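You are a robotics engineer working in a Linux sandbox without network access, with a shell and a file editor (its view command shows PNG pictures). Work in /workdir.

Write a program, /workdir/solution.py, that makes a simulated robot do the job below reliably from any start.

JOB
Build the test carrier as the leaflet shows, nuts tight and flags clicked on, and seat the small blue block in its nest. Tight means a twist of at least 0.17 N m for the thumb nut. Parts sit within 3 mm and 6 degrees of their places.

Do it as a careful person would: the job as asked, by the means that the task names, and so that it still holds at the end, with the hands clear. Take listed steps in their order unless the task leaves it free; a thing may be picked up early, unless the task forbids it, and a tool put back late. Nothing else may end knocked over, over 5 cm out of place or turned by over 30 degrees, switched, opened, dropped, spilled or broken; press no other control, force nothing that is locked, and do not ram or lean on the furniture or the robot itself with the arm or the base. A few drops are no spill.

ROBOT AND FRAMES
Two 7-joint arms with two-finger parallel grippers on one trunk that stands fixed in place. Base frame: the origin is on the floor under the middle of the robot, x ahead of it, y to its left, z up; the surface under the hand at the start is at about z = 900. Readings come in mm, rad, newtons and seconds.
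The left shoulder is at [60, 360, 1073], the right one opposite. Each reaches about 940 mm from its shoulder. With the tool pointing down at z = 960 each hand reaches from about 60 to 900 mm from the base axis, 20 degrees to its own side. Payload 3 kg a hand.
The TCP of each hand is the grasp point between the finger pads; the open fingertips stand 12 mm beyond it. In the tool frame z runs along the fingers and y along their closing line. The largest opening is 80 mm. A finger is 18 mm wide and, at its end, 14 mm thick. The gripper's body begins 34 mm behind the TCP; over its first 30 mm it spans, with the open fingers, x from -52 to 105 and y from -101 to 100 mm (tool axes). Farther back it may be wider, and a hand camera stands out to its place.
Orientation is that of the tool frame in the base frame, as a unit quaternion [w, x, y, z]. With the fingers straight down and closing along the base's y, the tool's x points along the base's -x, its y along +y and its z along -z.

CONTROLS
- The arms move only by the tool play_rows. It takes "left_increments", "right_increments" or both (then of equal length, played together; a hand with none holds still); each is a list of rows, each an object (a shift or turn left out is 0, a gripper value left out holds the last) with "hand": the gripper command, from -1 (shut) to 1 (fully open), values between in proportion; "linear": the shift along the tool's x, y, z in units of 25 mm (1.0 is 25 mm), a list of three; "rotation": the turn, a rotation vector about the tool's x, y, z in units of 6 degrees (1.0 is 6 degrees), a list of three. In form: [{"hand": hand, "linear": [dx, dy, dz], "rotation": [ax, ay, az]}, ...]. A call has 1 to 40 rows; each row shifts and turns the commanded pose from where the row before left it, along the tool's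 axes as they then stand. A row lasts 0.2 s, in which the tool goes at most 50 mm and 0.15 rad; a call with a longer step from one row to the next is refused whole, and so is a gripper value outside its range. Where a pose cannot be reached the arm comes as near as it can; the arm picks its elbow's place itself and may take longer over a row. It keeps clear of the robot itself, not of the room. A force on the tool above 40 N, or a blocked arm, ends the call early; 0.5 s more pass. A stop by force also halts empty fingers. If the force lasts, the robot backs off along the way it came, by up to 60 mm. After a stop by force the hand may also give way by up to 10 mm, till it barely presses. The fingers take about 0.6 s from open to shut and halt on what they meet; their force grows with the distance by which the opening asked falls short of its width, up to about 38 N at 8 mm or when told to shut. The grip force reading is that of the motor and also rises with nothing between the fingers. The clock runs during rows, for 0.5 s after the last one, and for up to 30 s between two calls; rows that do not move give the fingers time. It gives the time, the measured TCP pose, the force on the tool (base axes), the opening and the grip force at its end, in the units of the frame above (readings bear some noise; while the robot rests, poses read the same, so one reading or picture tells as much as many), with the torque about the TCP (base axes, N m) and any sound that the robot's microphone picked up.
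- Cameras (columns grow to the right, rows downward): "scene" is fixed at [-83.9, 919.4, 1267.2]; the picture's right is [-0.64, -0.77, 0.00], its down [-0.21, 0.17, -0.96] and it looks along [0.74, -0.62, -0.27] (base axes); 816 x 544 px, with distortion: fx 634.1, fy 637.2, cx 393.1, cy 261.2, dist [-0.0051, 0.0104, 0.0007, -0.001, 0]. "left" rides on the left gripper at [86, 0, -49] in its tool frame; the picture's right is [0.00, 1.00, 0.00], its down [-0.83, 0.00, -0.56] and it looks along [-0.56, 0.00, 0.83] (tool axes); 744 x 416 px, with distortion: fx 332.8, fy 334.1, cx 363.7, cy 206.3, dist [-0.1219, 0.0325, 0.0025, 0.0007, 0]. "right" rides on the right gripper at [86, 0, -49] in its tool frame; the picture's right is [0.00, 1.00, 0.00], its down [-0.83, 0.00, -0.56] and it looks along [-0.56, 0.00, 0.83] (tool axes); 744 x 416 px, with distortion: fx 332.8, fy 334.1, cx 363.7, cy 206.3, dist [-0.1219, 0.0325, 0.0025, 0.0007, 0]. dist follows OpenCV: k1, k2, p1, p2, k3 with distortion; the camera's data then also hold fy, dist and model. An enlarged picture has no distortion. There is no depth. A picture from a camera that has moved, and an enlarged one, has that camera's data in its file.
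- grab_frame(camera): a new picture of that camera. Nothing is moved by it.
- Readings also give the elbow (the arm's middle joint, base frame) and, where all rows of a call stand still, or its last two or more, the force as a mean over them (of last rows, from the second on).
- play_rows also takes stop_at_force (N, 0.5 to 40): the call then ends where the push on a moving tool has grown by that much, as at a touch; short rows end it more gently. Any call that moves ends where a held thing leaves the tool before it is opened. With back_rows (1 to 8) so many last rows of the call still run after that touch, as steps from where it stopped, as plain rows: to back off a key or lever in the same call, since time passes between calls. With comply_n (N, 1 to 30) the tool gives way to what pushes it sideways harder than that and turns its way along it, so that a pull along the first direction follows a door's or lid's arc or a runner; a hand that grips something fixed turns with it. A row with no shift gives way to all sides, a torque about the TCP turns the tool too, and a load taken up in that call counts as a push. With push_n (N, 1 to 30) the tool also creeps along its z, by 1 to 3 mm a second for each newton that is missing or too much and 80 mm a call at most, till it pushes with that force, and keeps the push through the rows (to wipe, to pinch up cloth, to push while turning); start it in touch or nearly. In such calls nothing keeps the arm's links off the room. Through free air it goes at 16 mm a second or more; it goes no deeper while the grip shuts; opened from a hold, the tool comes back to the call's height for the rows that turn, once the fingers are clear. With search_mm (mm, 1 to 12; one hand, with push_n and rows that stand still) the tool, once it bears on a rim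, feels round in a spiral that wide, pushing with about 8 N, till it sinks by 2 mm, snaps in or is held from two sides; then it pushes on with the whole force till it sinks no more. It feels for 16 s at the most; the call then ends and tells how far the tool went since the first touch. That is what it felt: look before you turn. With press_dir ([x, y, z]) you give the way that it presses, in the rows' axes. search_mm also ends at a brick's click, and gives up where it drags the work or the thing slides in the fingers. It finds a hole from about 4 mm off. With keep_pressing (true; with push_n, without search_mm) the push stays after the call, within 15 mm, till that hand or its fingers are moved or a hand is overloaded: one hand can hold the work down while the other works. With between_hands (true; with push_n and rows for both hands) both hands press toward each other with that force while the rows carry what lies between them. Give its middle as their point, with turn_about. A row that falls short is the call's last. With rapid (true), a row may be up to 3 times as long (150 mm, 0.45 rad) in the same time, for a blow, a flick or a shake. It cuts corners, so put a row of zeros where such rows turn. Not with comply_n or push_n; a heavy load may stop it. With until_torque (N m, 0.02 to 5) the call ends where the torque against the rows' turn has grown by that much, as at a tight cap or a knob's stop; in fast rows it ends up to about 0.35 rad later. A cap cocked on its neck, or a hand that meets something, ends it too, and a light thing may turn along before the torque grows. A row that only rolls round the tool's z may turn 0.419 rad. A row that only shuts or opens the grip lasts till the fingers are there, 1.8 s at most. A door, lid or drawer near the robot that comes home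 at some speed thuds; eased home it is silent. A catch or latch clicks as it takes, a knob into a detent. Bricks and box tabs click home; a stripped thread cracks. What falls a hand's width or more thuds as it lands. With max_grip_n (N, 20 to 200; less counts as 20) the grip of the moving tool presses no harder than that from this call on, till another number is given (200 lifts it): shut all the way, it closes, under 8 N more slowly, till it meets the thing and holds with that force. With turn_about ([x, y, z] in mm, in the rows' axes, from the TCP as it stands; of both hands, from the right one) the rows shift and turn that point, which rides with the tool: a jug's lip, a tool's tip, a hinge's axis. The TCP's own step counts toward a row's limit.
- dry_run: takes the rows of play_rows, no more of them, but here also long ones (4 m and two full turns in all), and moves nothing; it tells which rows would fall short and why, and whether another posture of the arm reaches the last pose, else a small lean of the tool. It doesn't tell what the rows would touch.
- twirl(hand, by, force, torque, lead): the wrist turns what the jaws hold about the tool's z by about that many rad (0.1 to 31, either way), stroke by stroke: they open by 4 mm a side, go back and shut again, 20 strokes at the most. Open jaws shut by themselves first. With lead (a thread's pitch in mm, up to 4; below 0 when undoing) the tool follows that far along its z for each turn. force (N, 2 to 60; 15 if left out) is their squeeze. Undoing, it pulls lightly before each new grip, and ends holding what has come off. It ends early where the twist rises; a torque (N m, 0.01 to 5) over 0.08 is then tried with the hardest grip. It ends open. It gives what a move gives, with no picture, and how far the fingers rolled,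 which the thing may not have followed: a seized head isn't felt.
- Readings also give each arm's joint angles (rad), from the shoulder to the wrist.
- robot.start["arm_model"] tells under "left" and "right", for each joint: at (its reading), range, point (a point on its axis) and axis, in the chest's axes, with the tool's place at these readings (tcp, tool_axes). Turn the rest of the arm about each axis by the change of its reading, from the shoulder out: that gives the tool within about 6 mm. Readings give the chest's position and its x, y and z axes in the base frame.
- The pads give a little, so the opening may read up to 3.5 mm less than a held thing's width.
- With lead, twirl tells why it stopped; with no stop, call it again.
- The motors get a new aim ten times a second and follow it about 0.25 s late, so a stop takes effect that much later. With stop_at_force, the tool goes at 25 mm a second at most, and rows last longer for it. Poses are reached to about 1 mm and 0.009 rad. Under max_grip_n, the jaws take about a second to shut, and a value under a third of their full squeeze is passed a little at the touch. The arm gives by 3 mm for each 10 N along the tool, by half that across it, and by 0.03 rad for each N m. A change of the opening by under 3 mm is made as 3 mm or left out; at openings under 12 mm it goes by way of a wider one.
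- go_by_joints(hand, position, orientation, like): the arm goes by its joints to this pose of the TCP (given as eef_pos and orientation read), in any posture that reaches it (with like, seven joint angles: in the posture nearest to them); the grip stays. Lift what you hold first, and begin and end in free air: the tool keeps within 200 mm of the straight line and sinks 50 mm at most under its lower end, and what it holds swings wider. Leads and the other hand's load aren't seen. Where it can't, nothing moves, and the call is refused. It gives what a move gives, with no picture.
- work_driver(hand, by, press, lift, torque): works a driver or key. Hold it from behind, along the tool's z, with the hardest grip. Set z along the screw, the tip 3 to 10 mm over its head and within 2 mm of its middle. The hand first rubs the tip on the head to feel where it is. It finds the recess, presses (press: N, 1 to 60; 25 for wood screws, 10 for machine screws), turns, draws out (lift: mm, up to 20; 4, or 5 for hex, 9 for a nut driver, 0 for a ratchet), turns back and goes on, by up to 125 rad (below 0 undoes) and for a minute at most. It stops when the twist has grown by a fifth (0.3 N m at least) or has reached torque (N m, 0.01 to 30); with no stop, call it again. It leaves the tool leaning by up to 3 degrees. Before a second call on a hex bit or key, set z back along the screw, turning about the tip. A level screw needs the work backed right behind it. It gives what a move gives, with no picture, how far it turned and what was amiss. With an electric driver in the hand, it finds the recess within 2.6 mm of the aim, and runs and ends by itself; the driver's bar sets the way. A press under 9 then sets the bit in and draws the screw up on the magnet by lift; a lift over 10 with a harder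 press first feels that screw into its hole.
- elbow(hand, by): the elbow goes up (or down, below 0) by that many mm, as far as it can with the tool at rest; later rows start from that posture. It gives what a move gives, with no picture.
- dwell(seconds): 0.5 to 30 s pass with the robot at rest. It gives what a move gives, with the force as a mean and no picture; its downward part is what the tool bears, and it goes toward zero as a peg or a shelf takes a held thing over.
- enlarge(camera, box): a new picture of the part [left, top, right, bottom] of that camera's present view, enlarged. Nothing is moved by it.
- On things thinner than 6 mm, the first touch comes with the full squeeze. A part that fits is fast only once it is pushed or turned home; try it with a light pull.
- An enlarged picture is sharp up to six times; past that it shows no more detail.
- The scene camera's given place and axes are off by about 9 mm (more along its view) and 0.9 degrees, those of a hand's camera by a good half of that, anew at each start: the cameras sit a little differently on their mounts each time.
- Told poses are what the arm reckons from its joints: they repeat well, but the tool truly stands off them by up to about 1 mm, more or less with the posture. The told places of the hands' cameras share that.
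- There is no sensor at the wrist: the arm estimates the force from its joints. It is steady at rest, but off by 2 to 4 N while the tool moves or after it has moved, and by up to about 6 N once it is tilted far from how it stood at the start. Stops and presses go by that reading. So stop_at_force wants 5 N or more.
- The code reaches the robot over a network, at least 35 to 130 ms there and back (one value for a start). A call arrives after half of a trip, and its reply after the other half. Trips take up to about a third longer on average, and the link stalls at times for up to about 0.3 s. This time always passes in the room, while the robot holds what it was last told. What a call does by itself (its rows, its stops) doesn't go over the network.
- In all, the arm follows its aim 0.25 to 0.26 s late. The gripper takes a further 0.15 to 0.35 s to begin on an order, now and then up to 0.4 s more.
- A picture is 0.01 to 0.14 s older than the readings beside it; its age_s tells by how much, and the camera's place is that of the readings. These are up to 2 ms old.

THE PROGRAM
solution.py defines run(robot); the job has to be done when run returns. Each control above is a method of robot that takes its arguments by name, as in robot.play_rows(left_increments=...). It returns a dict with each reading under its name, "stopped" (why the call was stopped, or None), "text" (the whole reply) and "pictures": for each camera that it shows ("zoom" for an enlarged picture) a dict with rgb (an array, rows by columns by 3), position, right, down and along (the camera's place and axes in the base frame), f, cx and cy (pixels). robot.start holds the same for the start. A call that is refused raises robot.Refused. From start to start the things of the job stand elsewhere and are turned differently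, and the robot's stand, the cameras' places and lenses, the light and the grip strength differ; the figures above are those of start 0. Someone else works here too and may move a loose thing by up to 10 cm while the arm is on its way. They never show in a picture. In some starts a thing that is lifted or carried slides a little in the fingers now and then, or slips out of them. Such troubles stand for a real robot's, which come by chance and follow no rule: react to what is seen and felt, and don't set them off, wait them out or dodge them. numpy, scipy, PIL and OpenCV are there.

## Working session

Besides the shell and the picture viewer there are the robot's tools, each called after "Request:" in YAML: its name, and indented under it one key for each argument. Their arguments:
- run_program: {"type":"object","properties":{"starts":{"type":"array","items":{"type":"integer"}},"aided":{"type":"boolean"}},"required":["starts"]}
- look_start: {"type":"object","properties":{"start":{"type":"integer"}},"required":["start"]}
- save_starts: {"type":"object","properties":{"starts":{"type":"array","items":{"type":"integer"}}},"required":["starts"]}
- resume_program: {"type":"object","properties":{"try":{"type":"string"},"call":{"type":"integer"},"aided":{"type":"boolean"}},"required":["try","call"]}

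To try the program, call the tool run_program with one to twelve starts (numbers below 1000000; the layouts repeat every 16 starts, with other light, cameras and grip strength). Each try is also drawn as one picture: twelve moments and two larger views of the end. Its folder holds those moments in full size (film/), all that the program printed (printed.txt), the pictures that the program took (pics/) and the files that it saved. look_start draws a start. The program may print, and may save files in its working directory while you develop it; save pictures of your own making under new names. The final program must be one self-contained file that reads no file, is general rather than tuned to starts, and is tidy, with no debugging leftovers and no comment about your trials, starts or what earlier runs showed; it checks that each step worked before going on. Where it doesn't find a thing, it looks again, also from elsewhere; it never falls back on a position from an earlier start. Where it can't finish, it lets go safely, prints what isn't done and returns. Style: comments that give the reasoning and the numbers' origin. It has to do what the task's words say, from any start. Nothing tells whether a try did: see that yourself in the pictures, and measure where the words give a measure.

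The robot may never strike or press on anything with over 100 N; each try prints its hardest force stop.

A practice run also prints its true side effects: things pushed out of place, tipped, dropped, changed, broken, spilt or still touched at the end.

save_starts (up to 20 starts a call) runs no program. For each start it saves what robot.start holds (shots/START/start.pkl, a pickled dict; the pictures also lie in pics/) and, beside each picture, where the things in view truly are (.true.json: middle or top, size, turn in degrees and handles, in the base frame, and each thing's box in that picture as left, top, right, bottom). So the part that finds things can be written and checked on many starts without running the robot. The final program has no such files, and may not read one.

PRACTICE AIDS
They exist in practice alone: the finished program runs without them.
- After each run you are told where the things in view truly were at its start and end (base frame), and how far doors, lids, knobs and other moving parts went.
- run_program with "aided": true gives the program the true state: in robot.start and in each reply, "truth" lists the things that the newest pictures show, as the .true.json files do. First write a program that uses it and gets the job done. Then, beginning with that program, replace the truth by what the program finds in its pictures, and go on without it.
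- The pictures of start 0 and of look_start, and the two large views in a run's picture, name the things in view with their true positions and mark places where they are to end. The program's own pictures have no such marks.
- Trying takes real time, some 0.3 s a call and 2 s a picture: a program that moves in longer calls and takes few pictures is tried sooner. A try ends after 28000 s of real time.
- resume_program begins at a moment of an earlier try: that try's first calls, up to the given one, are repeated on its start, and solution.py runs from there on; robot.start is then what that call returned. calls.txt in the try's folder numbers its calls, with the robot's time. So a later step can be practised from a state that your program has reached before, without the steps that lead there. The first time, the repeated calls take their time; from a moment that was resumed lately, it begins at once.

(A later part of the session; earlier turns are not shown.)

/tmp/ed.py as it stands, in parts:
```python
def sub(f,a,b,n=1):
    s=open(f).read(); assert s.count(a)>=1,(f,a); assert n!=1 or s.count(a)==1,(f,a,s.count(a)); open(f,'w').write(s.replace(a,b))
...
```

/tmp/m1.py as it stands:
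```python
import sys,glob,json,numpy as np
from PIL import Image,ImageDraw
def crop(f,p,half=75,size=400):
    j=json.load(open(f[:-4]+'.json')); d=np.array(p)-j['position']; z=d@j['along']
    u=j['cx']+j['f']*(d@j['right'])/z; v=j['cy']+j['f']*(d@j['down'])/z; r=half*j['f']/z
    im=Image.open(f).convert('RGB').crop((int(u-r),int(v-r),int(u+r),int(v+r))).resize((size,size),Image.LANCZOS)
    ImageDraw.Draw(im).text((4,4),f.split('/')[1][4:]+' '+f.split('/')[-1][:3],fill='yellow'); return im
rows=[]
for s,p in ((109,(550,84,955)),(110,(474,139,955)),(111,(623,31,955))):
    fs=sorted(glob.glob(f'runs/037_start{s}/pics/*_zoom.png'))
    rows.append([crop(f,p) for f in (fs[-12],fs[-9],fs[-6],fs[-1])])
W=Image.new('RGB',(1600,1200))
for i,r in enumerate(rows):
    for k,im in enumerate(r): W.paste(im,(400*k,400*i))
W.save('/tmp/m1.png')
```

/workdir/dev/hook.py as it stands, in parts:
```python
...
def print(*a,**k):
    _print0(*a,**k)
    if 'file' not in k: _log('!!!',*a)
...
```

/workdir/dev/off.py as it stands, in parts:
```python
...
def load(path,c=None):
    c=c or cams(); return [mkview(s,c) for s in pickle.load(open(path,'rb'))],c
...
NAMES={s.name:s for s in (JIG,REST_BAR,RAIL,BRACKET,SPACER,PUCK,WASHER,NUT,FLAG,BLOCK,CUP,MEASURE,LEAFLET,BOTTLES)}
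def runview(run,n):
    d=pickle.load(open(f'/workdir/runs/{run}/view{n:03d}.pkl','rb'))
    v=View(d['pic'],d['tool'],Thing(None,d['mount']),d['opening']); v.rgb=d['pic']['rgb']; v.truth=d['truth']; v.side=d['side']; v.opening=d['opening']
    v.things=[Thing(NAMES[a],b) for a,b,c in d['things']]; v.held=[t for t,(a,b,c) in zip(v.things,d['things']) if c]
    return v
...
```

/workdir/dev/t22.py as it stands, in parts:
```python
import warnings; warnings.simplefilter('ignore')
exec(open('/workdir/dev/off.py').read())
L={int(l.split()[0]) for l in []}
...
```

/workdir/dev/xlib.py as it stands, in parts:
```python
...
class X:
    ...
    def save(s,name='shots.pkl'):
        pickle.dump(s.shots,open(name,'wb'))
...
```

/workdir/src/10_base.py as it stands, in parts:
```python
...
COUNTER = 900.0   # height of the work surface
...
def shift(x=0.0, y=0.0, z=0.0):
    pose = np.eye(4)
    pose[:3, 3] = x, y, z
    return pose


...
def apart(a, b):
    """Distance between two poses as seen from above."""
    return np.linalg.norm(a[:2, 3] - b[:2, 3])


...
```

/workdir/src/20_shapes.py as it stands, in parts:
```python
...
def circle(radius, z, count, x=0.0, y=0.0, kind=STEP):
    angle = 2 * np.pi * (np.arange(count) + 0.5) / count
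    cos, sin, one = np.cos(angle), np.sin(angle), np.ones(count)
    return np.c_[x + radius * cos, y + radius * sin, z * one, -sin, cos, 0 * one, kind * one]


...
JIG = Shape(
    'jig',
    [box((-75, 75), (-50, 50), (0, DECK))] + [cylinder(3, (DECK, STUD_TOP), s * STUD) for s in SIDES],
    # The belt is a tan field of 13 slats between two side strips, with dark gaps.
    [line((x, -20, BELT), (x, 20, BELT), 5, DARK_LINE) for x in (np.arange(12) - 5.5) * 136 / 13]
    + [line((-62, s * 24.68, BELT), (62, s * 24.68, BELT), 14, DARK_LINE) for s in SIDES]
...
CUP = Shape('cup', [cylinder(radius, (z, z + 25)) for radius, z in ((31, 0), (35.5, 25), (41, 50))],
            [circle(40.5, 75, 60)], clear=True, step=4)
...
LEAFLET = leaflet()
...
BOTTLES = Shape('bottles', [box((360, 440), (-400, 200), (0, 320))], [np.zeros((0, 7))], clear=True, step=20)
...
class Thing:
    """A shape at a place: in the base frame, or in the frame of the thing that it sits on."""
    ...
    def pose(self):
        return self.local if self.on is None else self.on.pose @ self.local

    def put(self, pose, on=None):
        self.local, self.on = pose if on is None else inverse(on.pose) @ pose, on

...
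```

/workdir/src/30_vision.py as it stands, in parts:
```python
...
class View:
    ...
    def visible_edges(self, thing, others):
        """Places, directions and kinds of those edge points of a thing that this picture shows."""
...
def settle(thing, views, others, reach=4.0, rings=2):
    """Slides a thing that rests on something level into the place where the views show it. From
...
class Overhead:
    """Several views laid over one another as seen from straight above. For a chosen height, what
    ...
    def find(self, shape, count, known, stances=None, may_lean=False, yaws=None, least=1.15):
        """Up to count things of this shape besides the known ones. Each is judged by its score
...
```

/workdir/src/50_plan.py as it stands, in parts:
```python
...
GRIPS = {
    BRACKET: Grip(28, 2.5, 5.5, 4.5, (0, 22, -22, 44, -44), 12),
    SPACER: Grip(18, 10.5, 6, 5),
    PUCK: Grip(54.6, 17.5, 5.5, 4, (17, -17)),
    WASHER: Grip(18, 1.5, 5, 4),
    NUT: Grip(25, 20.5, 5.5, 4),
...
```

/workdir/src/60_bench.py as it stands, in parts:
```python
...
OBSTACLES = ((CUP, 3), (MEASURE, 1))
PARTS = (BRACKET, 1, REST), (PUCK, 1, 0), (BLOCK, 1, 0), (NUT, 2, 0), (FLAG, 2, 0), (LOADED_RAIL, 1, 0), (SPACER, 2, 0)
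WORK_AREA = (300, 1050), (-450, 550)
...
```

```bash
cd /workdir && export OMP_NUM_THREADS=1 && cat > /tmp/m3.py <<'E'
exec(open('/tmp/m1.py').read().split('rows=[]')[0])
W=Image.new('RGB',(1600,800))
for k,n in enumerate((82,85,98,102,114,118,128,131)):
    W.paste(crop(f'runs/037_start114/pics/{n:03d}_zoom.png',(644,109,908),35,400),(400*(k//2),400*(k%2)))
W.save('/tmp/m3.png')
E
python /tmp/m3.py; sed -n 1,200p dev/hook.py | cut -c1-220; sed -n 1,80p dev/off.py | cut -c1-200
```

```text
# ======================================================================= DEV HOOK (not in the final program)
import warnings as _w; _w.filterwarnings("ignore",message="Gimbal")
import time as _time, pickle as _pickle, os as _os, traceback as _tb
np.set_printoptions(precision=2, suppress=True, linewidth=200)
class _D: quiet=False; job=None; n=0; shots=[]; truth=None; calls=0; t0=_time.time(); log=None; fits=[]; robot=None
def _log(*a):
    if _D.log is None: _D.log=open('log.txt','w')
    print(*a,file=_D.log,flush=True)
def _desc(T): return np.r_[T[:3,3],Rotation.from_matrix(T[:3,:3]).as_euler('ZYX',degrees=True)].round(1)
def _delta(T): return np.r_[T[:3,3],np.degrees(Rotation.from_matrix(T[:3,:3]).as_rotvec())].round(2)
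_call0=Arm.call
def _call(self,control,**k):
    t=_time.time(); _D.calls+=1; h=self.side
    try: r=_call0(self,control,**k)
    except Trouble as e:
        _log('  #%d %s %s RAISED %s'%(_D.calls,h[0],control,e),self.numbers(self.pose).round(1),'w',self.opening,self.readings.get('stopped')); raise
    if control=='enlarge': _D.reply=r; return r
    rows=k.get(h+'_increments',[]); hand=[x['hand'] for x in rows if 'hand' in x]
    extra=[l for l in r['text'].split('\n') if not l.startswith(('clock','left_','right_','chest','left joints','right joints','stops so far','truth')) and l.strip()]
    _log('  #%d t%.0f %s %s n%d%s%s'%(_D.calls,r['clock'],h[0],control[:5],len(rows),' hand%.0f'%((hand[0]+1)*40) if hand else '',' stop%g'%k['stop_at_force'] if 'stop_at_force' in k else ''),self.numbers(self.pose).roun
    return r
Arm.call=_call
_NAMES={'jig':'belt jig','bracket':'belt bracket','puck':'carrier puck','spacer':'spacer','washer':'washer','block':'small block','thumb nut':'thumb nut','flag':'sensor flag'}
_look0=Arm.look
def _look(self):
    v=_look0(self); r=_D.reply; p=r['pictures']['zoom']
    v.rgb=p['rgb']; v.n=_D.n; _D.n+=1; v.truth=r.get('truth')
    state=[(t.shape.name,t.pose.copy(),t.on is self) for t in _D.job.things]
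    _pickle.dump(dict(pic={k:p[k] for k in('rgb','f','cx','cy')},tool=self.pose,mount=self.camera.local.copy(),opening=self.opening,side=self.side,truth=v.truth,things=state),open('view%03d.pkl'%v.n,'wb'))
    _log('  #%d look %d'%(_D.calls,v.n),self.side,*[l for l in r['text'].split('\n') if 'heard' in l])
    return v
Arm.look=_look
def _err(view,thing):
    c=[t for t in (view.truth or []) if t['name']==_NAMES.get(thing.shape.name)]
    if not c: return ''
    mid=apply(thing.pose,(0,0,thing.shape.height/2)); t=min(c,key=lambda t:np.linalg.norm(t['centre']-mid))
    return 'ERR %s yaw %.1f truetilt %s'%((mid-t['centre']).round(1),wrap(heading(thing.pose[:,0])-t['yaw'],thing.shape.period or 1e-6),t.get('tilt'))
def _draw(view,things,others):
    im=cv2.resize((255*(view.rgb[...,::-1]/255.)**0.7).astype(np.uint8),None,fx=2,fy=2,interpolation=cv2.INTER_CUBIC)
    for t in things:
        P=view.visible_edges(t,others)[0] if t.shape.name!='fingers' else apply(t.pose,t.shape.edges[:,:3])
        if len(P):
            for u in view.project(P)[0]: cv2.circle(im,(int((u[0]+.5)*32-8),int((u[1]+.5)*32-8)),14,(0,255,0),-1,cv2.LINE_AA,4)
    cv2.imwrite('o%03d.jpg'%view.n,im)
_fit0=fit
def fit(sightings,freedom,reaches,others=()):
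    m=_fit0(sightings,freedom,reaches,others)
    if not _D.quiet and 0<len(sightings)<=3 and hasattr(sightings[0][0],'n'):
        v=sightings[0][0]
        _log('     fit v%d %.2f'%(v.n,m),*['%s %s %s;'%(t.shape.name,_desc(t.pose),_err(v,t)) for t in dict.fromkeys(t for _,t in sightings) if t.shape.name!='fingers'])
        v.drawn=getattr(v,'drawn',set())|{t for _,t in sightings}; _draw(v,v.drawn,others)
    return m
def _wrap(owner,name,after=None):
    f=getattr(owner,name)
    def g(self,*a,**k):
        _log('>',name,*[x.shape.name for x in a if hasattr(x,'shape') and isinstance(x.shape,Shape)][:1],'[%.0f real, %.0f cpu]'%(_time.time()-_D.t0,_time.process_time()))
        r=f(self,*a,**k)
        if after: after(self,r,*a)
        return r
    setattr(owner,name,g)
def _after_survey(job,r):
    for t in job.things: _log('    thing',t.shape.name,_desc(t.pose)[:4])
def _after_cal(job,r,views): _log('    cal %.2f'%r,_desc(job.jig.pose)[:4],*[(a.side,_delta(inverse(nominal_mount())@a.camera.local)) for a in job.arms])
def _after_grasp(job,g,*a): _log('    grasp',g.arm.side,'yaw',g.yaw,'bends',g.bends.round(1),'room %.1f cost %.1f'%(g.room,g.cost))
def _after_reloc(job,r,part,*a): _log('    found',part.shape.name,_desc(part.pose),'truth',[(t['centre'],t['yaw'],t.get('tilt')) for t in (_D.reply.get('truth') or []) if t['name']==_NAMES.get(part.shape.name)])
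_fh0=Job.find_hold
def _fh(self,view,part,guesses=()):
    exp=part.local; _D.quiet=True; m=_fh0(self,view,part,guesses); _D.quiet=False; L=shift(z=GRIPS[part.shape].depth)
    _log('    hold v%d %.2f'%(view.n,m),'moved',_delta(inverse(L)@part.local@inverse(exp)@L),_desc(part.pose),_err(view,part)); view.drawn=getattr(view,'drawn',set())|{part}; _draw(view,view.drawn,self.things)
    return m
Job.find_hold=_fh
def _quiet(owner,name):
    f=getattr(owner,name)
    def g(self,*a,**k):
        q=_D.quiet; _D.quiet=True
        try: return f(self,*a,**k)
        finally: _D.quiet=q
    setattr(owner,name,g)
_quiet(Overhead,'find')
_re0=Job.recheck
def _re(self,views,place,*a):
    q=_D.quiet; _D.quiet=True; before={t:t.pose for t in self.things}; r=_re0(self,views,place,*a); _D.quiet=q
    near=[t for t in self.things if t.on is None and apart(t.pose,place)<130+t.shape.radius]
    _log('    recheck v%d'%views[0].n,*['%s %s;'%(t.shape.name,'MISSING' if t in r else '%.1f'%apart(t.pose,before[t])) for t in near],*[_err(views[0],t) for t in near if apart(t.pose,place)<6]); _draw(views[0],near,self
    return r
Job.recheck=_re
for _n,_a in dict(survey=_after_survey,calibrate=_after_cal,search=None,relocate=_after_reloc,relocate_jig=None,drag=None,click_on=None,choose_grasp=_after_grasp,pick=None,place=None,set_aside=None,inspect=None,tighten=N
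_init0=Job.__init__
def _init(self,robot): _init0(self,robot); _D.job=self
Job.__init__=_init
_print0=print
def print(*a,**k):
    _print0(*a,**k)
    if 'file' not in k: _log('!!!',*a)
_run0=run
def run(robot):
    try: _run0(robot)
    except Exception: print(_tb.format_exc())
    _log('END [%.0f real, %.0f cpu]'%(_time.time()-_D.t0,_time.process_time()))
import sys,glob,pickle,json,time,os
import numpy as np, cv2
np.set_printoptions(precision=2,suppress=True,linewidth=200)
for f in sorted(glob.glob('/workdir/src/*.py')): exec(compile(open(f).read(),f,'exec'))
def qpose(p,q):
    T=shift(*p); T[:3,:3]=Rotation.from_quat([*q[1:],q[0]]).as_matrix(); return T
def pinhole(p):
    if 'dist' not in p: return p
    K=np.array([[p['f'],0,p['cx']],[0,p['fy'],p['cy']],[0,0,1]]); N=K.copy(); N[1,1]=p['f']
    return dict(rgb=cv2.undistort(p['rgb'],K,np.array(p['dist']),None,N),f=p['f'],cx=p['cx'],cy=p['cy'])
def mkview(s,cams):
    h=s['hand']; r=s['read']; p=pinhole(s['pic'])
    v=View(p,qpose(r[h+'_eef_pos'],r[h+'_orientation']),cams[h],r[h+'_width']); v.rgb=p['rgb']; v.tag=s['tag']; v.hand=h
    return v
def cams(): return {h:Thing(None,nominal_mount()) for h in ('left','right')}
def load(path,c=None):
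    c=c or cams(); return [mkview(s,c) for s in pickle.load(open(path,'rb'))],c
def survey(n): return load(glob.glob(f'/workdir/runs/01[12]_start{n}/shots.pkl')[0])
def cal0():
    x=np.load('/workdir/dev/cal0_tool.npy'); a=np.arctan2(.5615,.8275)
    A0=np.array([[0,1,0],[-np.cos(a),0,-np.sin(a)],[-np.sin(a),0,np.cos(a)]])
    T=shift(*(np.array([85.6,0,-48.5])+x[4:7])); T[:3,:3]=(Rotation.from_rotvec(x[7:10]).as_matrix()@A0).T; return T
SH={'belt jig':'JIG','belt bracket':'BRACKET','carrier puck':'PUCK','spacer':'SPACER','washer':'WASHER','small block':'BLOCK','thumb nut':'NUT','sensor flag':'FLAG'}
def truth(n):
    T={}
    for c in ('scene','left','right'):
        for t in json.load(open(f'/workdir/shots/{n%16}/pics/000_{c}.true.json'))['things']: T[(t['name'],tuple(t['centre']))]=t
    out=[]
    for t in T.values():
        if t['name'] in SH:
            s=globals()[SH[t['name']]]; out.append(Thing(s,shift(*t['centre'][:2],COUNTER+(REST if s in(BRACKET,WASHER) else 0))@turn('z',t['yaw'])))
    return out
def draw(v,things,others=(),z=1,gamma=0.7,crop=None):
    im=(255*(v.rgb[...,::-1]/255.)**gamma).astype(np.uint8)
    im=cv2.resize(im,None,fx=z,fy=z,interpolation=cv2.INTER_CUBIC)
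    for t in things:
        P=v.visible_edges(t,others)[0] if t is not v.fingers else apply(t.pose,t.shape.edges[:,:3])
        if len(P):
            for u in v.project(P)[0]: cv2.circle(im,(int((u[0]+.5)*z*16-8),int((u[1]+.5)*z*16-8)),16,(0,255,0),-1,cv2.LINE_AA,4)
    return im
def desc(T):
    return np.r_[T[:3,3],Rotation.from_matrix(T[:3,:3]).as_euler('ZYX',degrees=True)]
def delta(T): return np.r_[T[:3,3],np.degrees(Rotation.from_matrix(T[:3,:3]).as_rotvec())]
def grid(ims,out,cols=2):
    h=max(i.shape[0] for i in ims); w=max(i.shape[1] for i in ims)
    M=np.zeros(((len(ims)+cols-1)//cols*h,cols*w,3),np.uint8)
    for k,i in enumerate(ims): M[k//cols*h:k//cols*h+i.shape[0],k%cols*w:k%cols*w+i.shape[1]]=i
    cv2.imwrite(out,M)
NAMES={s.name:s for s in (JIG,REST_BAR,RAIL,BRACKET,SPACER,PUCK,WASHER,NUT,FLAG,BLOCK,CUP,MEASURE,LEAFLET,BOTTLES)}
def runview(run,n):
    d=pickle.load(open(f'/workdir/runs/{run}/view{n:03d}.pkl','rb'))
    v=View(d['pic'],d['tool'],Thing(None,d['mount']),d['opening']); v.rgb=d['pic']['rgb']; v.truth=d['truth']; v.side=d['side']; v.opening=d['opening']
    v.things=[Thing(NAMES[a],b) for a,b,c in d['things']]; v.held=[t for t,(a,b,c) in zip(v.things,d['things']) if c]
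    return v
def rect(v,F,u,w,k=1.5):
    a,b=np.meshgrid(np.arange(u[0],u[1],1/k),np.arange(w[1],w[0],-1/k))
    uv=v.project(apply(F,np.c_[a.ravel(),b.ravel(),0*a.ravel()]))[0].astype(np.float32).reshape(*a.shape,2)
    return cv2.remap(v.rgb[...,::-1].copy(),uv[...,0],uv[...,1],cv2.INTER_CUBIC)
class FakeRobot:
    def __init__(s,n): s.start=pickle.load(open(f'/workdir/shots/{n%16}/start.pkl','rb'))
def runjob(run,n):
    """A Job with the things as they were known at view n of a run (stack linked to the jig)."""
    v=runview(run,n); job=Job(FakeRobot(int(run.split('start')[1]))); job.seen=v.things; job.jig,=job.all(JIG)
    for t in job.seen:
        if t is not job.jig and t not in v.held and apart(t.pose,job.jig.pose)<45 and t.pose[2,3]>920: t.put(t.pose,job.jig)
    if job.arms[0].side!=v.side: job.arms.reverse()
    a=job.arms[0]; a.camera=v.camera; r=a.readings; r[a.side+'_eef_pos']=v.tool[:3,3]; q=Rotation.from_matrix(v.tool[:3,:3]).as_quat(); r[a.side+'_orientation']=[q[3],*q[:3]]; a.aim=a.pose
    for t in v.held: t.put(t.pose,a)
    return job,v
def top(things,out,x=(330,830),y=(-330,430),k=1.6,extra=()):
    im=np.full((int((x[1]-x[0])*k),int((y[1]-y[0])*k),3),255,np.uint8)
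    for t in list(things)+list(extra):
        P=t.points(); P=P[np.argsort(P[:,2])]
        for p in P:
            c=cv2.applyColorMap(np.uint8([[np.clip((p[2]-900)*2.5,0,255)]]),cv2.COLORMAP_JET)[0,0]
            cv2.circle(im,(int((y[1]-p[1])*k),int((x[1]-p[0])*k)),1,[int(q) for q in c],-1)
    if out: cv2.imwrite(out,im)
    return im
def crop(v,things,centre,r_mm=45,size=440,others=None):
    c,d=v.project(np.array([centre],float)); c=c[0]; r=r_mm*v.lens[0,0]/d[0]; z=size/(2*r); x0,y0=c[0]-r,c[1]-r
```

View /tmp/m3.png

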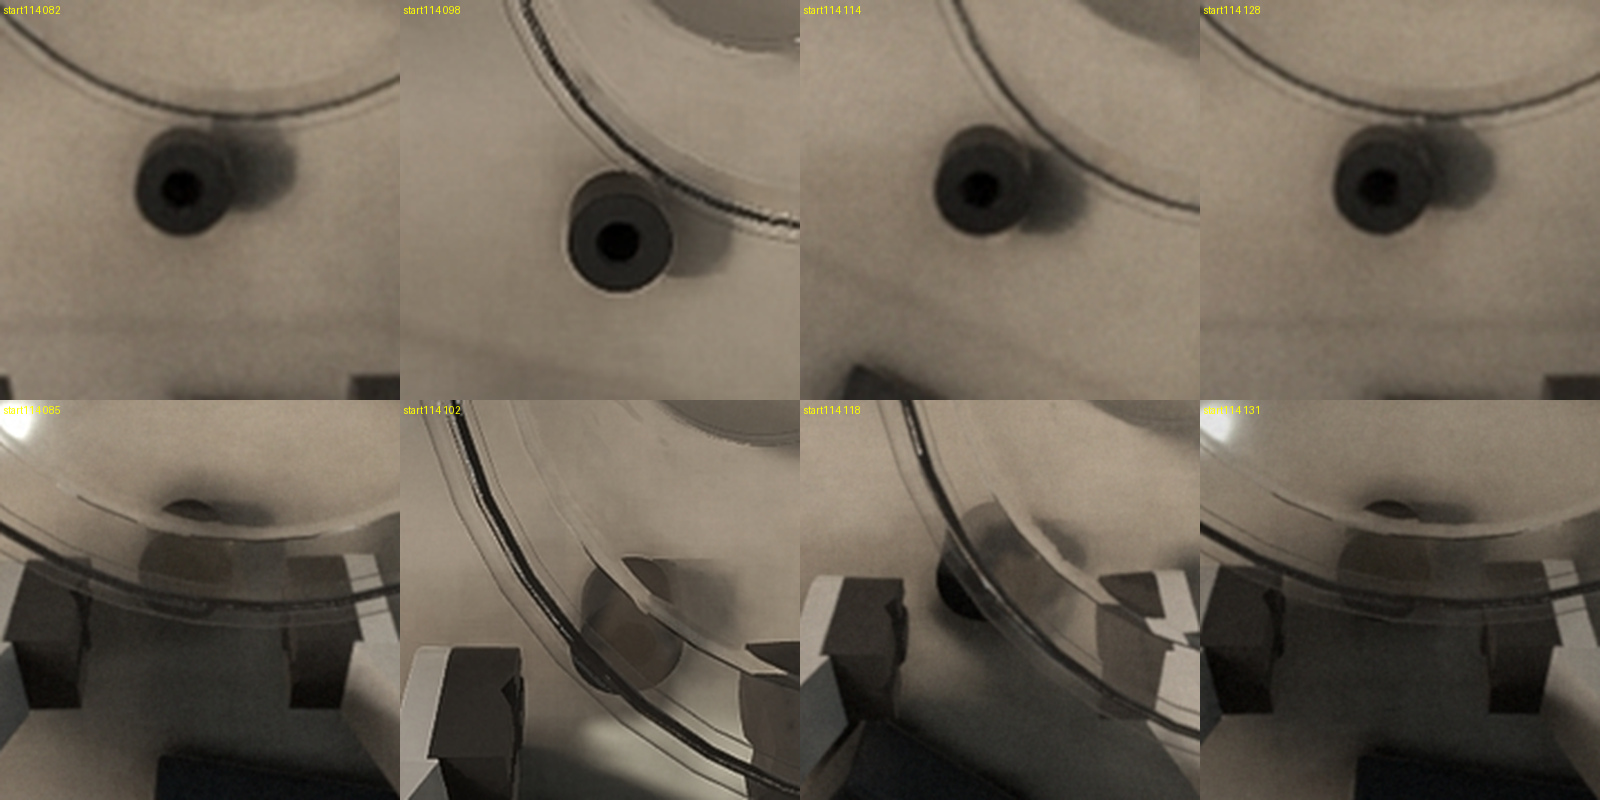

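```bash
cd /workdir && export OMP_NUM_THREADS=1 OPENBLAS_NUM_THREADS=1 && cat runs/03[267]_*/printed.txt | grep Setback | sort | uniq -c | sort -rn; cat > dev/t30.py <<'E'
exec(open('/workdir/dev/off.py').read())
import re
for run in sorted(glob.glob('/workdir/runs/03[26]_start*')):
    run=run.split('/')[-1]
    for n in range(14,400):
        if not os.path.exists(f'/workdir/runs/{run}/view{n:03d}.pkl'): break
        d=pickle.load(open(f'/workdir/runs/{run}/view{n:03d}.pkl','rb')); v=None
        things=[Thing(NAMES[a],b) for a,b,c in d['things'] if a in NAMES]
        for t in things:
            if t.shape in GRIPS and apart(t.pose,d['tool'])<70 and t.pose[2,3]<920 and any(c.shape is CUP and apart(c.pose,t.pose)<150 for c in things):
                v=v or runview(run,n)
                CUP.clear=True; a=len(v.visible_edges(t,things)[0]); CUP.clear=False; b=len(v.visible_edges(t,things)[0])
                if b<0.9*a:
                    p=t.pose; CUP.clear=True; m1=settle(t,[v],things); p1=t.pose; t.put(p); CUP.clear=False; m2=settle(t,[v],things); p2=t.pose; t.put(p)
                    print(run,n,t.shape.name,'z %.0f'%d['tool'][2,3],'edges',a,b,'match %.2f %.2f'%(m1,m2),'moved %.1f %.1f'%(apart(p,p1),apart(p,p2)),flush=True)
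E
python dev/t30.py
```

```text
      9 Setback: there is no room to grasp the spacer.
      7 Setback: the spacer has moved.
      3 Setback: the thumb nut has not come along.
      3 Setback: the spacer has not come along.
      3 Setback: a part has slipped out of the right hand.
      2 Setback: the puck has not come along.
      2 Setback: the bracket does not go on.
      2 Setback: a part has slipped out of the left hand.
      1 Setback: there is less room at the washer than it seemed.
      1 Setback: the washer is not where it was.
      1 Setback: the thumb nut has moved.
      1 Setback: the thumb nut cannot be made out between the fingers.
      1 Setback: the puck has moved.
      1 Setback: the puck does not go on.
      1 Setback: the jig is not where it was.
      1 Setback: the flag has not come along.
      1 Setback: the flag has moved.
      1 Setback: the bracket has slid so far that the hand has no room.
032_start1046 23 spacer z 936 edges 69 0 match 0.68 0.00 moved 1.1 0.0
036_start1042 21 spacer z 1020 edges 69 61 match 0.80 0.89 moved 0.4 0.4
036_start1042 22 spacer z 936 edges 69 0 match 0.67 0.00 moved 0.6 0.0
036_start1043 70 flag z 943 edges 45 0 match 0.89 0.00 moved 1.2 0.0
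036_start1058 26 spacer z 936 edges 69 0 match 0.57 0.00 moved 0.1 0.0
036_start1058 30 spacer z 1020 edges 69 51 match 0.81 0.91 moved 0.2 0.3
036_start1058 31 spacer z 936 edges 69 0 match 0.68 0.00 moved 0.7 0.0
036_start1059 69 flag z 1028 edges 44 37 match 0.98 0.97 moved 0.4 0.5
036_start1059 70 flag z 944 edges 44 0 match 0.93 0.00 moved 1.9 0.0
036_start1062 22 spacer z 935 edges 69 0 match 0.71 0.00 moved 1.9 0.0
```

```bash
cd /workdir && ls -t dev | head -20; for f in $(ls -t dev/t2*.py | head -4); do echo "--- $f"; head -30 $f | cut -c1-220; done; grep -n "clear" src/*.py | grep -v "#.*clear\|\"\"\"" | cut -c1-170
```

```text
t30.py
hook.py
torque.py
t22.py
t21.py
off.py
resume.py
t15.py
t17.py
t20.py
t18.py
t19.py
t16.py
t13.py
mix.sh
drop.py
layouts.py
e9.py
e1.py
exp.sh
--- dev/t22.py
import warnings; warnings.simplefilter('ignore')
exec(open('/workdir/dev/off.py').read())
L={int(l.split()[0]) for l in []}
for k in sys.argv[1]:
  infos=[l for l in open(f'/tmp/m{k}.txt') if 'NONE' in l]
  for f,info in zip(sorted(glob.glob(f'/tmp/none_{k}_*.pkl'),key=lambda f:int(f.split('_')[-1][:-4])),infos):
    D=pickle.load(open(f,'rb')); T=[Thing(NAMES[a],b) for a,b,c in D]; part=[t for t,d in zip(T,D) if d[2]][0]
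    job=Job(FakeRobot(int(info.split()[0]))); job.seen=T; t0=time.time()
    dr=plan_drag(job.arms,part,None,job.others(part))
    print(f[10:-4],info.split(':')[0],'->',dr and (dr[0].side,dr[0].numbers(dr[1]).round(),dr[2][:2,3].round()),'%.0fs'%(time.time()-t0),flush=True)
--- dev/t21.py
# fallen small parts that have rolled against something: is there a grasp?
import warnings; warnings.simplefilter('ignore')
exec(open('/workdir/dev/t6.py').read().split("if __name__=='__main__':\n  st")[0])
rng=np.random.default_rng(int(sys.argv[1])); t00=time.time(); N=0; bad=0
while time.time()-t00<float(sys.argv[2]):
    n=int(rng.integers(16)); T=world(n); job=Job(FakeRobot(n)); job.seen=T
    st=job.all(LEAFLET)[0]; T.append(Thing(BOTTLES,turn("z",-heading(st.pose[:,0])),st)); jig=job.all(JIG)[0]; puck=job.all(PUCK)[0]
    seats=seats_on(jig,puck); k=rng.choice([1,2,4,5,6,7,8,9])
    for seat in seats[:k]:
        p=job.part_for(seat); p.put(seat.pose@shift(z=-6*(seat.shape is NUT)),seat.base)
    seat=seats[k]; part=job.part_for(seat); others=job.others(part)
    stances=part.shape.stances([COUNTER]); stances=[s for s,t in zip(stances,[0]+[t[1] for t in part.shape.tilts]) if t!=45 and not(part.shape is NUT and t==90)]
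    s=stances[rng.integers(len(stances))]
    near=[t for t in others if t.on is None and t.shape is not BOTTLES and apart(t.pose,jig.pose)<330]
    target=jig if rng.random()<.5 else near[rng.integers(len(near))]
    a=rng.uniform(0,360); d=turn('z',a)[:2,0]; p0=target.pose[:2,3]+d*(target.shape.radius+30)
    yaw=rng.uniform(0,360) if rng.random()<.5 else heading(target.pose[:,0])+90*rng.integers(4)
    def at(p): return shift(*p)@turn('z',yaw)@s
    def hits(p):
        t=Thing(part.shape,at(p)); return any(t.depths(o).max()>-0.2 for o in others)
    if hits(p0): continue
    p=p0
    for _ in range(300):
        if hits(p-d*.5): break
        p=p-d*.5
    else: continue
    part.put(at(p)); t0=time.time(); N+=1
    g,c=plan_grasp(job.arms,part,seat,job.things)
    info='%d %s tilt %.0f at %s yaw %.0f by %s:'%(n,part.shape.name,np.degrees(np.arccos(part.pose[2,2])),p.round(),wrap(yaw-heading(target.pose[:,0])),target.shape.name)
    if not g:
--- dev/t20.py
# benchmark of settle on logged close views: t20.py 'run glob'
exec(open('/workdir/dev/off.py').read())
import re,collections
TN={'bracket':'belt bracket','puck':'carrier puck','spacer':'spacer','washer':'washer','block':'small block','thumb nut':'thumb nut','flag':'sensor flag'}
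rng=np.random.default_rng(0); res=collections.defaultdict(list); t0=time.time()
for f in sorted(glob.glob('/workdir/runs/%s/log.txt'%sys.argv[1])):
    run=f.split('/')[-2]; L=open(f).read().split('\n'); name=None; cnt=9
    for l in L:
        if l.startswith('> pick'): name=l[7:].split(' [')[0]; cnt=0
        q=re.match(r'\s+#\d+ look (\d+)',l)
        if l.startswith('!!!'): cnt=9
        if q and cnt<2:
            cnt+=1; v=runview(run,int(q[1]))
            if not v.truth: continue
            c=[t for t in v.things if t.shape.name==name]
            if not c: continue
            p=min(c,key=lambda t:apart(t.pose,v.tool)); tr=[t for t in v.truth if t['name']==TN[name]]
            if not tr or not p.is_upright(): continue
            tr=min(tr,key=lambda t:np.linalg.norm(t['centre']-p.middle())); e0=(p.middle()-tr['centre'])[:2]
            if np.linalg.norm(e0)>12 or tr.get('tilt') or not is_in_view(p,[v],v.things): continue
            prior=p.pose; a=rng.uniform(0,6.28); d=np.array([np.cos(a),np.sin(a)])
            for kind,start in (('prior',prior),('pert',shift(*(-e0+d*rng.uniform(2,6)))@prior),('away',shift(*(-e0+d*rng.uniform(20,60)))@prior)):
                out=[]
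                for rings in ((),(1,),(1,2)):
                    p.put(start); m=settle(p,[v],v.things,4.0 if cnt==1 else 2.5,rings); out+=[m,np.linalg.norm((p.middle()-tr['centre'])[:2])]
                res[kind,cnt].append(out)
                if kind!='away' and (out[5]>2.6 or out[4]<0.62) or kind=='away' and out[4]>0.42 and out[5]>3: print(run,q[1],name,kind,cnt,np.round(out,2))
for k,r in sorted(res.items()):
    r=np.array(r)
    if k[0]=='away': print(k,len(r),'false present',(r[:,::2]>0.42).sum(0),'false good',(r[:,::2]>0.62).sum(0))
--- dev/t2.py
exec(open('/workdir/dev/off.py').read())
out={}
for n in range(16):
    V,c=survey(n); t0=time.time(); J={}
    line_=''
    for h in c:
        vs=[v for v in V if v.hand==h and v.tag=='survey']
        q=find_fingers(vs)
        O=Overhead(vs,(320,900),(-150,400),[])
        cand=O.candidates(JIG,shift(z=COUNTER),2)
        j=Thing(JIG,cand[0][0]); J[h]=j
        q1=fit([(v,j) for v in vs],{j:(5,5,0,0,0,3)},(4,3))
        S=[(v,t) for v in vs for t in (j,v.fingers)]
        q2=fit(S,{j:(5,5,.5,0,0,3),c[h]:(3,3,3,.6,.6,.6)},(4,2.5,1.5,1))
        print(n,h[0],'%.2f %.2f %.2f'%(q,q1,q2),'sc %.2f %.2f'%(cand[0][1],cand[1][1]),desc(j.pose)[:4],delta(inverse(nominal_mount())@c[h].local))
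    old={h:c[h].local.copy() for h in c}
    j=J['left']; S=[(v,t) for v in V if v.tag=='survey' for t in (j,v.fingers)]
    q=fit(S,{j:(5,5,.5,0,0,3),**{c[h]:(3,3,3,.6,.6,.6) for h in c}},(3,2,1))
    print('   joint %.2f'%q,desc(j.pose)[:4],[desc(t.pose)[[0,1,3]] for t in truth(n) if t.shape is JIG][0],*[delta(inverse(old[h])@c[h].local)[3:] for h in c],round(time.time()-t0,1))
    out[n]={h:c[h].local for h in c}
pickle.dump(out,open('dev/cals.pkl','wb'))
src/10_base.py:5:grasp that keeps the hand clear, looks again from close by, lifts the part, measures how it sits
src/20_shapes.py:38:    def __init__(self, name, solids, edges, columns=(), period=0, paint=None, tilts=(), clear=False, step=3):
src/20_shapes.py:40:        self.period, self.paint, self.tilts, self.clear = period, paint, tilts, clear
src/20_shapes.py:54:        for solid in () if self.clear else self.solids:
src/20_shapes.py:165:            [circle(40.5, 75, 60)], clear=True, step=4)
src/20_shapes.py:182:BOTTLES = Shape('bottles', [box((360, 440), (-400, 200), (0, 320))], [np.zeros((0, 7))], clear=True, step=20)
src/50_plan.py:347:    def is_clear(way, wanted):
src/50_plan.py:351:        if is_clear(retreat, wanted):
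src/50_plan.py:353:                if is_clear(retreat[-1:] + route, wanted):
src/60_bench.py:57:            raise Trouble(f'the {arm.side} hand has no clear way to {goal[:3, 3].round()}')
src/70_job.py:424:    def stand_clear(self):
src/70_job.py:442:        job.stand_clear()
src/70_job.py:444:        print(f'The hand is not clear of the work: {trouble}.')
```

```bash
cd /workdir && export OMP_NUM_THREADS=1 OPENBLAS_NUM_THREADS=1 && cat > dev/t31.py <<'E'
# survey regression: cups clear against cups opaque
import warnings; warnings.simplefilter('ignore')
exec(open('/workdir/dev/off.py').read())
for run in sorted(glob.glob('/workdir/runs/%s_start*'%sys.argv[1])):
    run=run.split('/')[-1]; V=[runview(run,n) for n in range(15)]; ref=V[14].things
    for v in V[:8]: v.camera.local=[w for w in V if w.side==v.side][-1].camera.local
    out=[]
    overhead=None
    for clear in (True,False):
        CUP.clear=clear; seen=[t for t in ref if t.shape in(JIG,LEAFLET,BOTTLES)]
        overhead=overhead or Overhead(V[:8],*WORK_AREA,[t for t in seen if t.shape is LEAFLET])
        for shape,count in OBSTACLES: seen+=overhead.find(shape,count,seen)
        miss=[]
        for shape,count,height in PARTS:
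            f=overhead.find(shape,count,seen,stances=[shift(z=COUNTER+height)]); seen+=f
            if len(f)<count: miss.append(shape.name)
        out.append((seen,miss))
    a,b=out[0][0],out[1][0]
    d=max((min([apart(t.pose,u.pose) for u in b if u.shape is t.shape] or [999]),t.shape.name) for t in a)
    print(run,len(a),len(b),out[0][1],out[1][1],'largest change %.1f %s'%d,flush=True)
E
(python dev/t31.py 032 > /tmp/a.txt 2>&1 & python dev/t31.py 036 > /tmp/b.txt 2>&1; wait); cat /tmp/a.txt /tmp/b.txt
```

```text
032_start1031 16 16 [] [] largest change 0.0 thumb nut
032_start1040 16 16 [] [] largest change 0.0 thumb nut
032_start1041 16 16 [] [] largest change 0.0 block
032_start1044 16 16 [] [] largest change 0.0 thumb nut
032_start1045 16 16 [] [] largest change 0.0 thumb nut
032_start1046 16 16 [] [] largest change 0.0 spacer
032_start1047 16 16 [] [] largest change 0.0 thumb nut
032_start1048 16 16 [] [] largest change 0.0 thumb nut
032_start1049 16 16 [] [] largest change 0.0 thumb nut
032_start1050 16 16 [] [] largest change 0.1 spacer
032_start1052 16 16 [] [] largest change 0.0 thumb nut
032_start1053 16 16 [] [] largest change 0.1 block
036_start1042 16 16 [] [] largest change 0.0 thumb nut
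036_start1043 16 16 [] [] largest change 0.0 thumb nut
036_start1051 16 16 [] [] largest change 0.0 thumb nut
036_start1054 14 14 ['puck', 'rail with the washers'] ['puck', 'rail with the washers'] largest change 0.0 thumb nut
036_start1055 16 16 [] [] largest change 0.0 thumb nut
036_start1056 16 16 [] [] largest change 0.0 thumb nut
036_start1058 16 16 [] [] largest change 0.0 thumb nut
036_start1059 16 16 [] [] largest change 0.0 thumb nut
036_start1060 16 16 [] [] largest change 0.0 thumb nut
036_start1062 16 16 [] [] largest change 0.1 spacer
036_start1064 12 12 ['bracket', 'puck', 'flag'] ['bracket', 'puck', 'flag'] largest change 0.0 thumb nut
036_start1067 16 16 [] [] largest change 0.0 thumb nut
```

```bash
cd /workdir && for s in 1054 1064; do echo == $s; grep -v "^  #.*play_" runs/036_start$s/log.txt | sed -n 1,52p | cut -c1-170 | grep -v "thing"; done
```

```text
== 1054
> survey [0 real, 0 cpu]
  #5 look 0 left
  #7 look 1 left
  #9 look 2 left
  #11 look 3 left
> calibrate [22 real, 3 cpu]
    cal 0.95 [477.4 138.3 899.4  79.5] ('left', array([-2.91, -3.63,  2.68, -1.09, -0.33,  0.35])) ('right', array([0., 0., 0., 0., 0., 0.]))
  #14 look 4 right
  #16 look 5 right
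  #18 look 6 right
  #20 look 7 right
> calibrate [42 real, 3 cpu]
    cal 0.84 [477.9 137.2 899.5  79.3] ('right', array([ 7.27, -6.58, 18.6 , -0.07,  0.59,  0.13])) ('left', array([-2.41, -3.88,  2.85, -1.25, -0.56,  0.43]))
  #22 look 8 right
  #24 look 9 right
  #26 look 10 right
> calibrate [62 real, 6 cpu]
    cal 1.00 [474.4 138.6 900.2  79.4] ('right', array([ 7.71, -7.6 , 19.41, -0.96,  0.38,  0.22])) ('left', array([-2.41, -3.88,  2.85, -1.25, -0.56,  0.43]))
> calibrate [62 real, 6 cpu]
    cal 1.00 [474.4 138.6 900.2  79.6] ('right', array([ 7.05, -7.67, 19.32, -0.97,  0.63,  0.04])) ('left', array([-2.41, -3.88,  2.85, -1.25, -0.56,  0.43]))
  #29 look 11 left
  #31 look 12 left
  #33 look 13 left
> calibrate [86 real, 6 cpu]
    cal 1.00 [474.2 138.8 900.3  79.6] ('left', array([-2.76, -3.02,  2.38, -0.7 , -0.36,  0.4 ])) ('right', array([ 7.05, -7.67, 19.32, -0.97,  0.63,  0.04]))
> calibrate [86 real, 6 cpu]
    cal 0.95 [474.2 138.8 900.2  79.6] ('left', array([-2.98, -2.95,  2.36, -0.66, -0.28,  0.35])) ('right', array([ 7.05, -7.67, 19.32, -0.97,  0.63,  0.04]))
> pick bracket [115 real, 17 cpu]
> choose_grasp bracket [115 real, 17 cpu]
    grasp right yaw 0 bends [44.  0.  0.  0.  0.  0.  0.] room 5.5 cost 15.4
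  #36 look 14 right
    recheck v14 jig 0.0; leaflet 3.4; bracket 0.6; bracket rest 0.0; ERR [0.1 0.  0.5] yaw -0.3 truetilt 0 
== 1064
> survey [0 real, 0 cpu]
  #5 look 0 left
  #7 look 1 left
  #9 look 2 left
  #11 look 3 left
> calibrate [28 real, 2 cpu]
    cal 1.00 [618.9 201.4 900.4  96.5] ('left', array([ 3.12, -4.21, -3.7 ,  0.02,  0.36, -0.07])) ('right', array([0., 0., 0., 0., 0., 0.]))
  #14 look 4 right
  #16 look 5 right
  #18 look 6 right
  #20 look 7 right
> calibrate [52 real, 3 cpu]
    cal 0.87 [620.2 202.3 900.9  96.6] ('right', array([-2.11, -1.6 , -2.3 , -1.38,  0.2 ,  0.29])) ('left', array([ 2.85, -4.6 , -3.5 , -0.22,  0.52, -0.06]))
  #22 look 8 right
  #24 look 9 right
  #26 look 10 right
> calibrate [88 real, 6 cpu]
    cal 1.00 [618.2 200.8 899.1  96. ] ('right', array([-2.54, -1.3 , -2.26, -1.2 ,  0.46,  0.26])) ('left', array([ 2.85, -4.6 , -3.5 , -0.22,  0.52, -0.06]))
> calibrate [89 real, 6 cpu]
    cal 1.00 [618.2 200.7 898.8  96.4] ('right', array([-3.57, -1.01, -2.47, -1.04,  0.82,  0.02])) ('left', array([ 2.85, -4.6 , -3.5 , -0.22,  0.52, -0.06]))
  #29 look 11 left
  #31 look 12 left
  #33 look 13 left
> calibrate [111 real, 7 cpu]
    cal 1.00 [618.5 201.3 900.5  96.4] ('left', array([ 3.19, -4.1 , -3.65,  0.07,  0.35, -0.04])) ('right', array([-3.57, -1.01, -2.47, -1.04,  0.82,  0.02]))
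> calibrate [111 real, 7 cpu]
    cal 1.00 [618.5 201.3 900.6  96.5] ('left', array([ 3.17, -4.11, -3.72,  0.07,  0.35, -0.07])) ('right', array([-3.57, -1.01, -2.47, -1.04,  0.82,  0.02]))
> pick bracket [128 real, 17 cpu]
> choose_grasp bracket [128 real, 17 cpu]
    grasp left yaw 180 bends [-6.2  0.  -0.7  2.7  0.   0.   0. ] room 7.0 cost 6.3
  #35 look 14 left
    recheck v14 jig 0.6; leaflet 2.1; cup 0.0; cup 1.3; bracket 0.4; bracket rest 0.0; thumb nut 0.2; spacer 0.2; ERR [ 1.1 -0.2  0.5] yaw 0.5 truetilt 0 
  #38 look 15 left
```

```bash
cd /workdir && export OMP_NUM_THREADS=1 && python - <<'E'
exec(open('/tmp/ed.py').read())
sub(S,"paint=None, tilts=(), clear=False, step=3):","paint=None, tilts=(), step=3):")
sub(S,"self.period, self.paint, self.tilts, self.clear = period, paint, tilts, clear","self.period, self.paint, self.tilts = period, paint, tilts")
sub(S,"for solid in () if self.clear else self.solids:","for solid in self.solids:")
sub(S,"[circle(40.5, 75, 60)], clear=True, step=4)","[circle(40.5, 75, 60)], step=4)   # clear, but its wall dims and bends what is behind it")
sub(S,"[np.zeros((0, 7))], clear=True, step=20)","[np.zeros((0, 7))], step=20)")
E
grep -n "CUP = " -B2 -A3 src/20_shapes.py; python - <<'E'
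for s in (108,112):
    L=[l.split() for l in open(f'/workdir/runs/037_start{s}/calls.txt')]
    t=[0]+[float(l[1]) for l in L]
    out=''
    for i,l in enumerate(L[:200]):
        if i<31: continue
        out+= f'|{i+1}| ' if l[3]=='enlarge' else f'{t[i+1]-t[i]:.1f} '
    print(s,out,'\n')
import glob,json,numpy as np
for s in (108,112):
  print([(f[-13:-10],round(json.load(open(f))['position'][2])) for f in sorted(glob.glob(f'/workdir/runs/037_start{s}/pics/*_zoom.json'))[14:55]])
E
```

```text
162-
163-# The bar's things that stand higher than the hand's body does when it grasps a part.
164:CUP = Shape('cup', [cylinder(radius, (z, z + 25)) for radius, z in ((31, 0), (35.5, 25), (41, 50))],
165-            [circle(40.5, 75, 60)], step=4)   # clear, but its wall dims and bends what is behind it
166-MEASURE = Shape('spirit measure', [cylinder(22, (0, 88))], [circle(21.5, 88, 40)])
167-
108 2.8 |33| 20.0 |35| 1.4 4.0 |38| 1.2 1.3 1.7 4.8 |43| 3.1 |45| 1.4 |47| 1.4 1.7 1.2 0.8 5.3 5.4 1.4 |55| 1.2 5.4 5.3 1.4 |60| 2.9 1.1 |63| 1.4 |65| 1.3 1.8 1.2 0.8 5.3 5.4 1.3 |73| 1.2 5.4 5.3 5.4 1.3 |79| 1.4 1.2 1.8 |83| 5.2 |85| 1.3 4.1 |88| 1.2 1.4 1.3 5.0 |93| 1.6 |95| 1.8 1.2 1.5 1.4 5.4 5.3 1.8 1.1 2.0 |105| 2.2 |107| 1.4 4.2 |110| 1.3 1.4 1.1 5.0 |115| 1.8 |117| 1.8 1.1 1.6 1.4 5.3 5.4 1.9 1.1 2.0 |127| 10.8 4.6 |130| 1.2 4.3 |133| 1.2 1.4 1.7 4.9 |138| 4.2 |140| 2.2 1.2 0.7 5.4 5.4 1.3 |147| 2.8 1.1 |150| 1.9 1.1 0.8 5.4 5.5 1.3 |157| 1.5 5.3 5.4 1.4 |162| 1.1 1.6 1.8 |166| 35.1 |168| 2.0 3.6 |171| 1.2 1.3 1.2 4.4 |176| 5.3 |178| 1.8 1.1 1.8 0.8 5.4 5.3 1.0 1.1 1.6 |188| 1.7 |190| 1.9 |192| 2.8 |194| 5.4 |196| 26.5 |198| 24.9 6.6  

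112 5.1 |33| 14.1 |35| 1.5 3.6 |38| 1.2 1.4 1.7 4.3 |43| 4.4 |45| 1.4 |47| 1.4 1.8 1.2 0.7 5.4 5.4 1.4 |55| 2.3 1.2 |58| 1.5 |60| 1.4 1.8 1.2 0.8 5.3 5.4 1.4 |68| 1.1 5.4 5.4 1.4 |73| 0.9 1.0 1.8 |77| 2.1 |79| 1.4 4.2 |82| 1.2 1.4 1.2 4.9 |87| 1.9 |89| 1.8 1.2 1.6 1.4 5.3 5.4 1.6 1.0 1.9 |99| 2.7 |101| 1.3 4.2 |104| 1.2 1.3 1.2 5.0 |109| 2.3 |111| 1.8 1.2 1.6 1.4 5.3 5.4 1.6 1.2 1.9 |121| 3.5 |123| 1.4 4.2 |126| 1.2 1.3 1.7 5.0 |131| 4.2 |133| 2.1 1.2 0.9 5.4 5.4 1.3 |140| 1.4 5.4 5.4 1.4 |145| 0.9 1.1 1.8 |149| 7.6 |151| 1.3 3.5 |154| 1.2 1.4 1.2 4.3 |159| 2.1 |161| 1.9 1.2 1.5 0.8 1.2 1.6 |168| 2.4 |170| 1.3 3.5 |173| 1.2 1.4 1.2 4.3 |178| 2.0 |180| 1.8 1.2 1.6 1.0 1.1 1.6 |187| 1.5 |189| 2.9 |191| 2.9 |193| 2.8 |195| 1.3 4.1 |198| 1.2 1.4  

[('044', 1059), ('048', 988), ('054', 1059), ('056', 1059), ('058', 1059), ('069', 1024), ('076', 1007), ('079', 1056), ('081', 1055), ('091', 1024), ('099', 1007), ('104', 1059), ('106', 1064), ('110', 980), ('115', 1065), ('118', 1063), ('129', 1064), ('132', 1064), ('135', 980), ('141', 1065), ('143', 1064), ('154', 1063), ('158', 1076), ('161', 992), ('167', 1077), ('169', 1078), ('177', 1044), ('180', 1071), ('188', 1036), ('194', 1018), ('198', 1071), ('201', 1058), ('204', 990), ('209', 1062), ('211', 1062), ('222', 1062), ('224', 1056), ('227', 1185), ('229', 1186), ('231', 1184), ('234', 1055)]
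[('045', 1056), ('049', 984), ('055', 1056), ('057', 1058), ('060', 1058), ('070', 1021), ('073', 1055), ('075', 1051), ('085', 1019), ('092', 1003), ('096', 1057), ('098', 1065), ('102', 981), ('108', 1065), ('110', 1064), ('122', 1064), ('124', 1063), ('127', 979), ('133', 1065), ('135', 1064), ('147', 1062), ('149', 1070), ('153', 986), ('158', 1072), ('161', 1074), ('169', 1038), ('175', 1020), ('179', 1073), ('181', 1054), ('185', 983), ('190', 1056), ('192', 1053), ('200', 1054), ('202', 1054), ('205', 983), ('211', 1055), ('213', 1053), ('220', 1054), ('222', 1099), ('224', 1098), ('226', 1099)]
```

```bash
cd /workdir && export OMP_NUM_THREADS=1 && python - <<'E'
from PIL import Image,ImageDraw
W=Image.new('RGB',(1488,1248))
items=[(108,69),(108,76),(108,99),(108,177),(108,188),(112,70),(112,85),(112,92),(108,169)]
for k,(s,n) in enumerate(items):
    im=Image.open(f'runs/037_start{s}/pics/{n:03d}_zoom.png').convert('RGB'); w,h=im.size
    im=im.crop((w//2-200,h-336,w//2+200,h)).resize((496,416),Image.LANCZOS); ImageDraw.Draw(im).text((4,4),f'{s} {n}',fill='red'); W.paste(im,(496*(k%3),416*(k//3)))
W.save('/tmp/m4.png')
E
```

```text
(no output)
```

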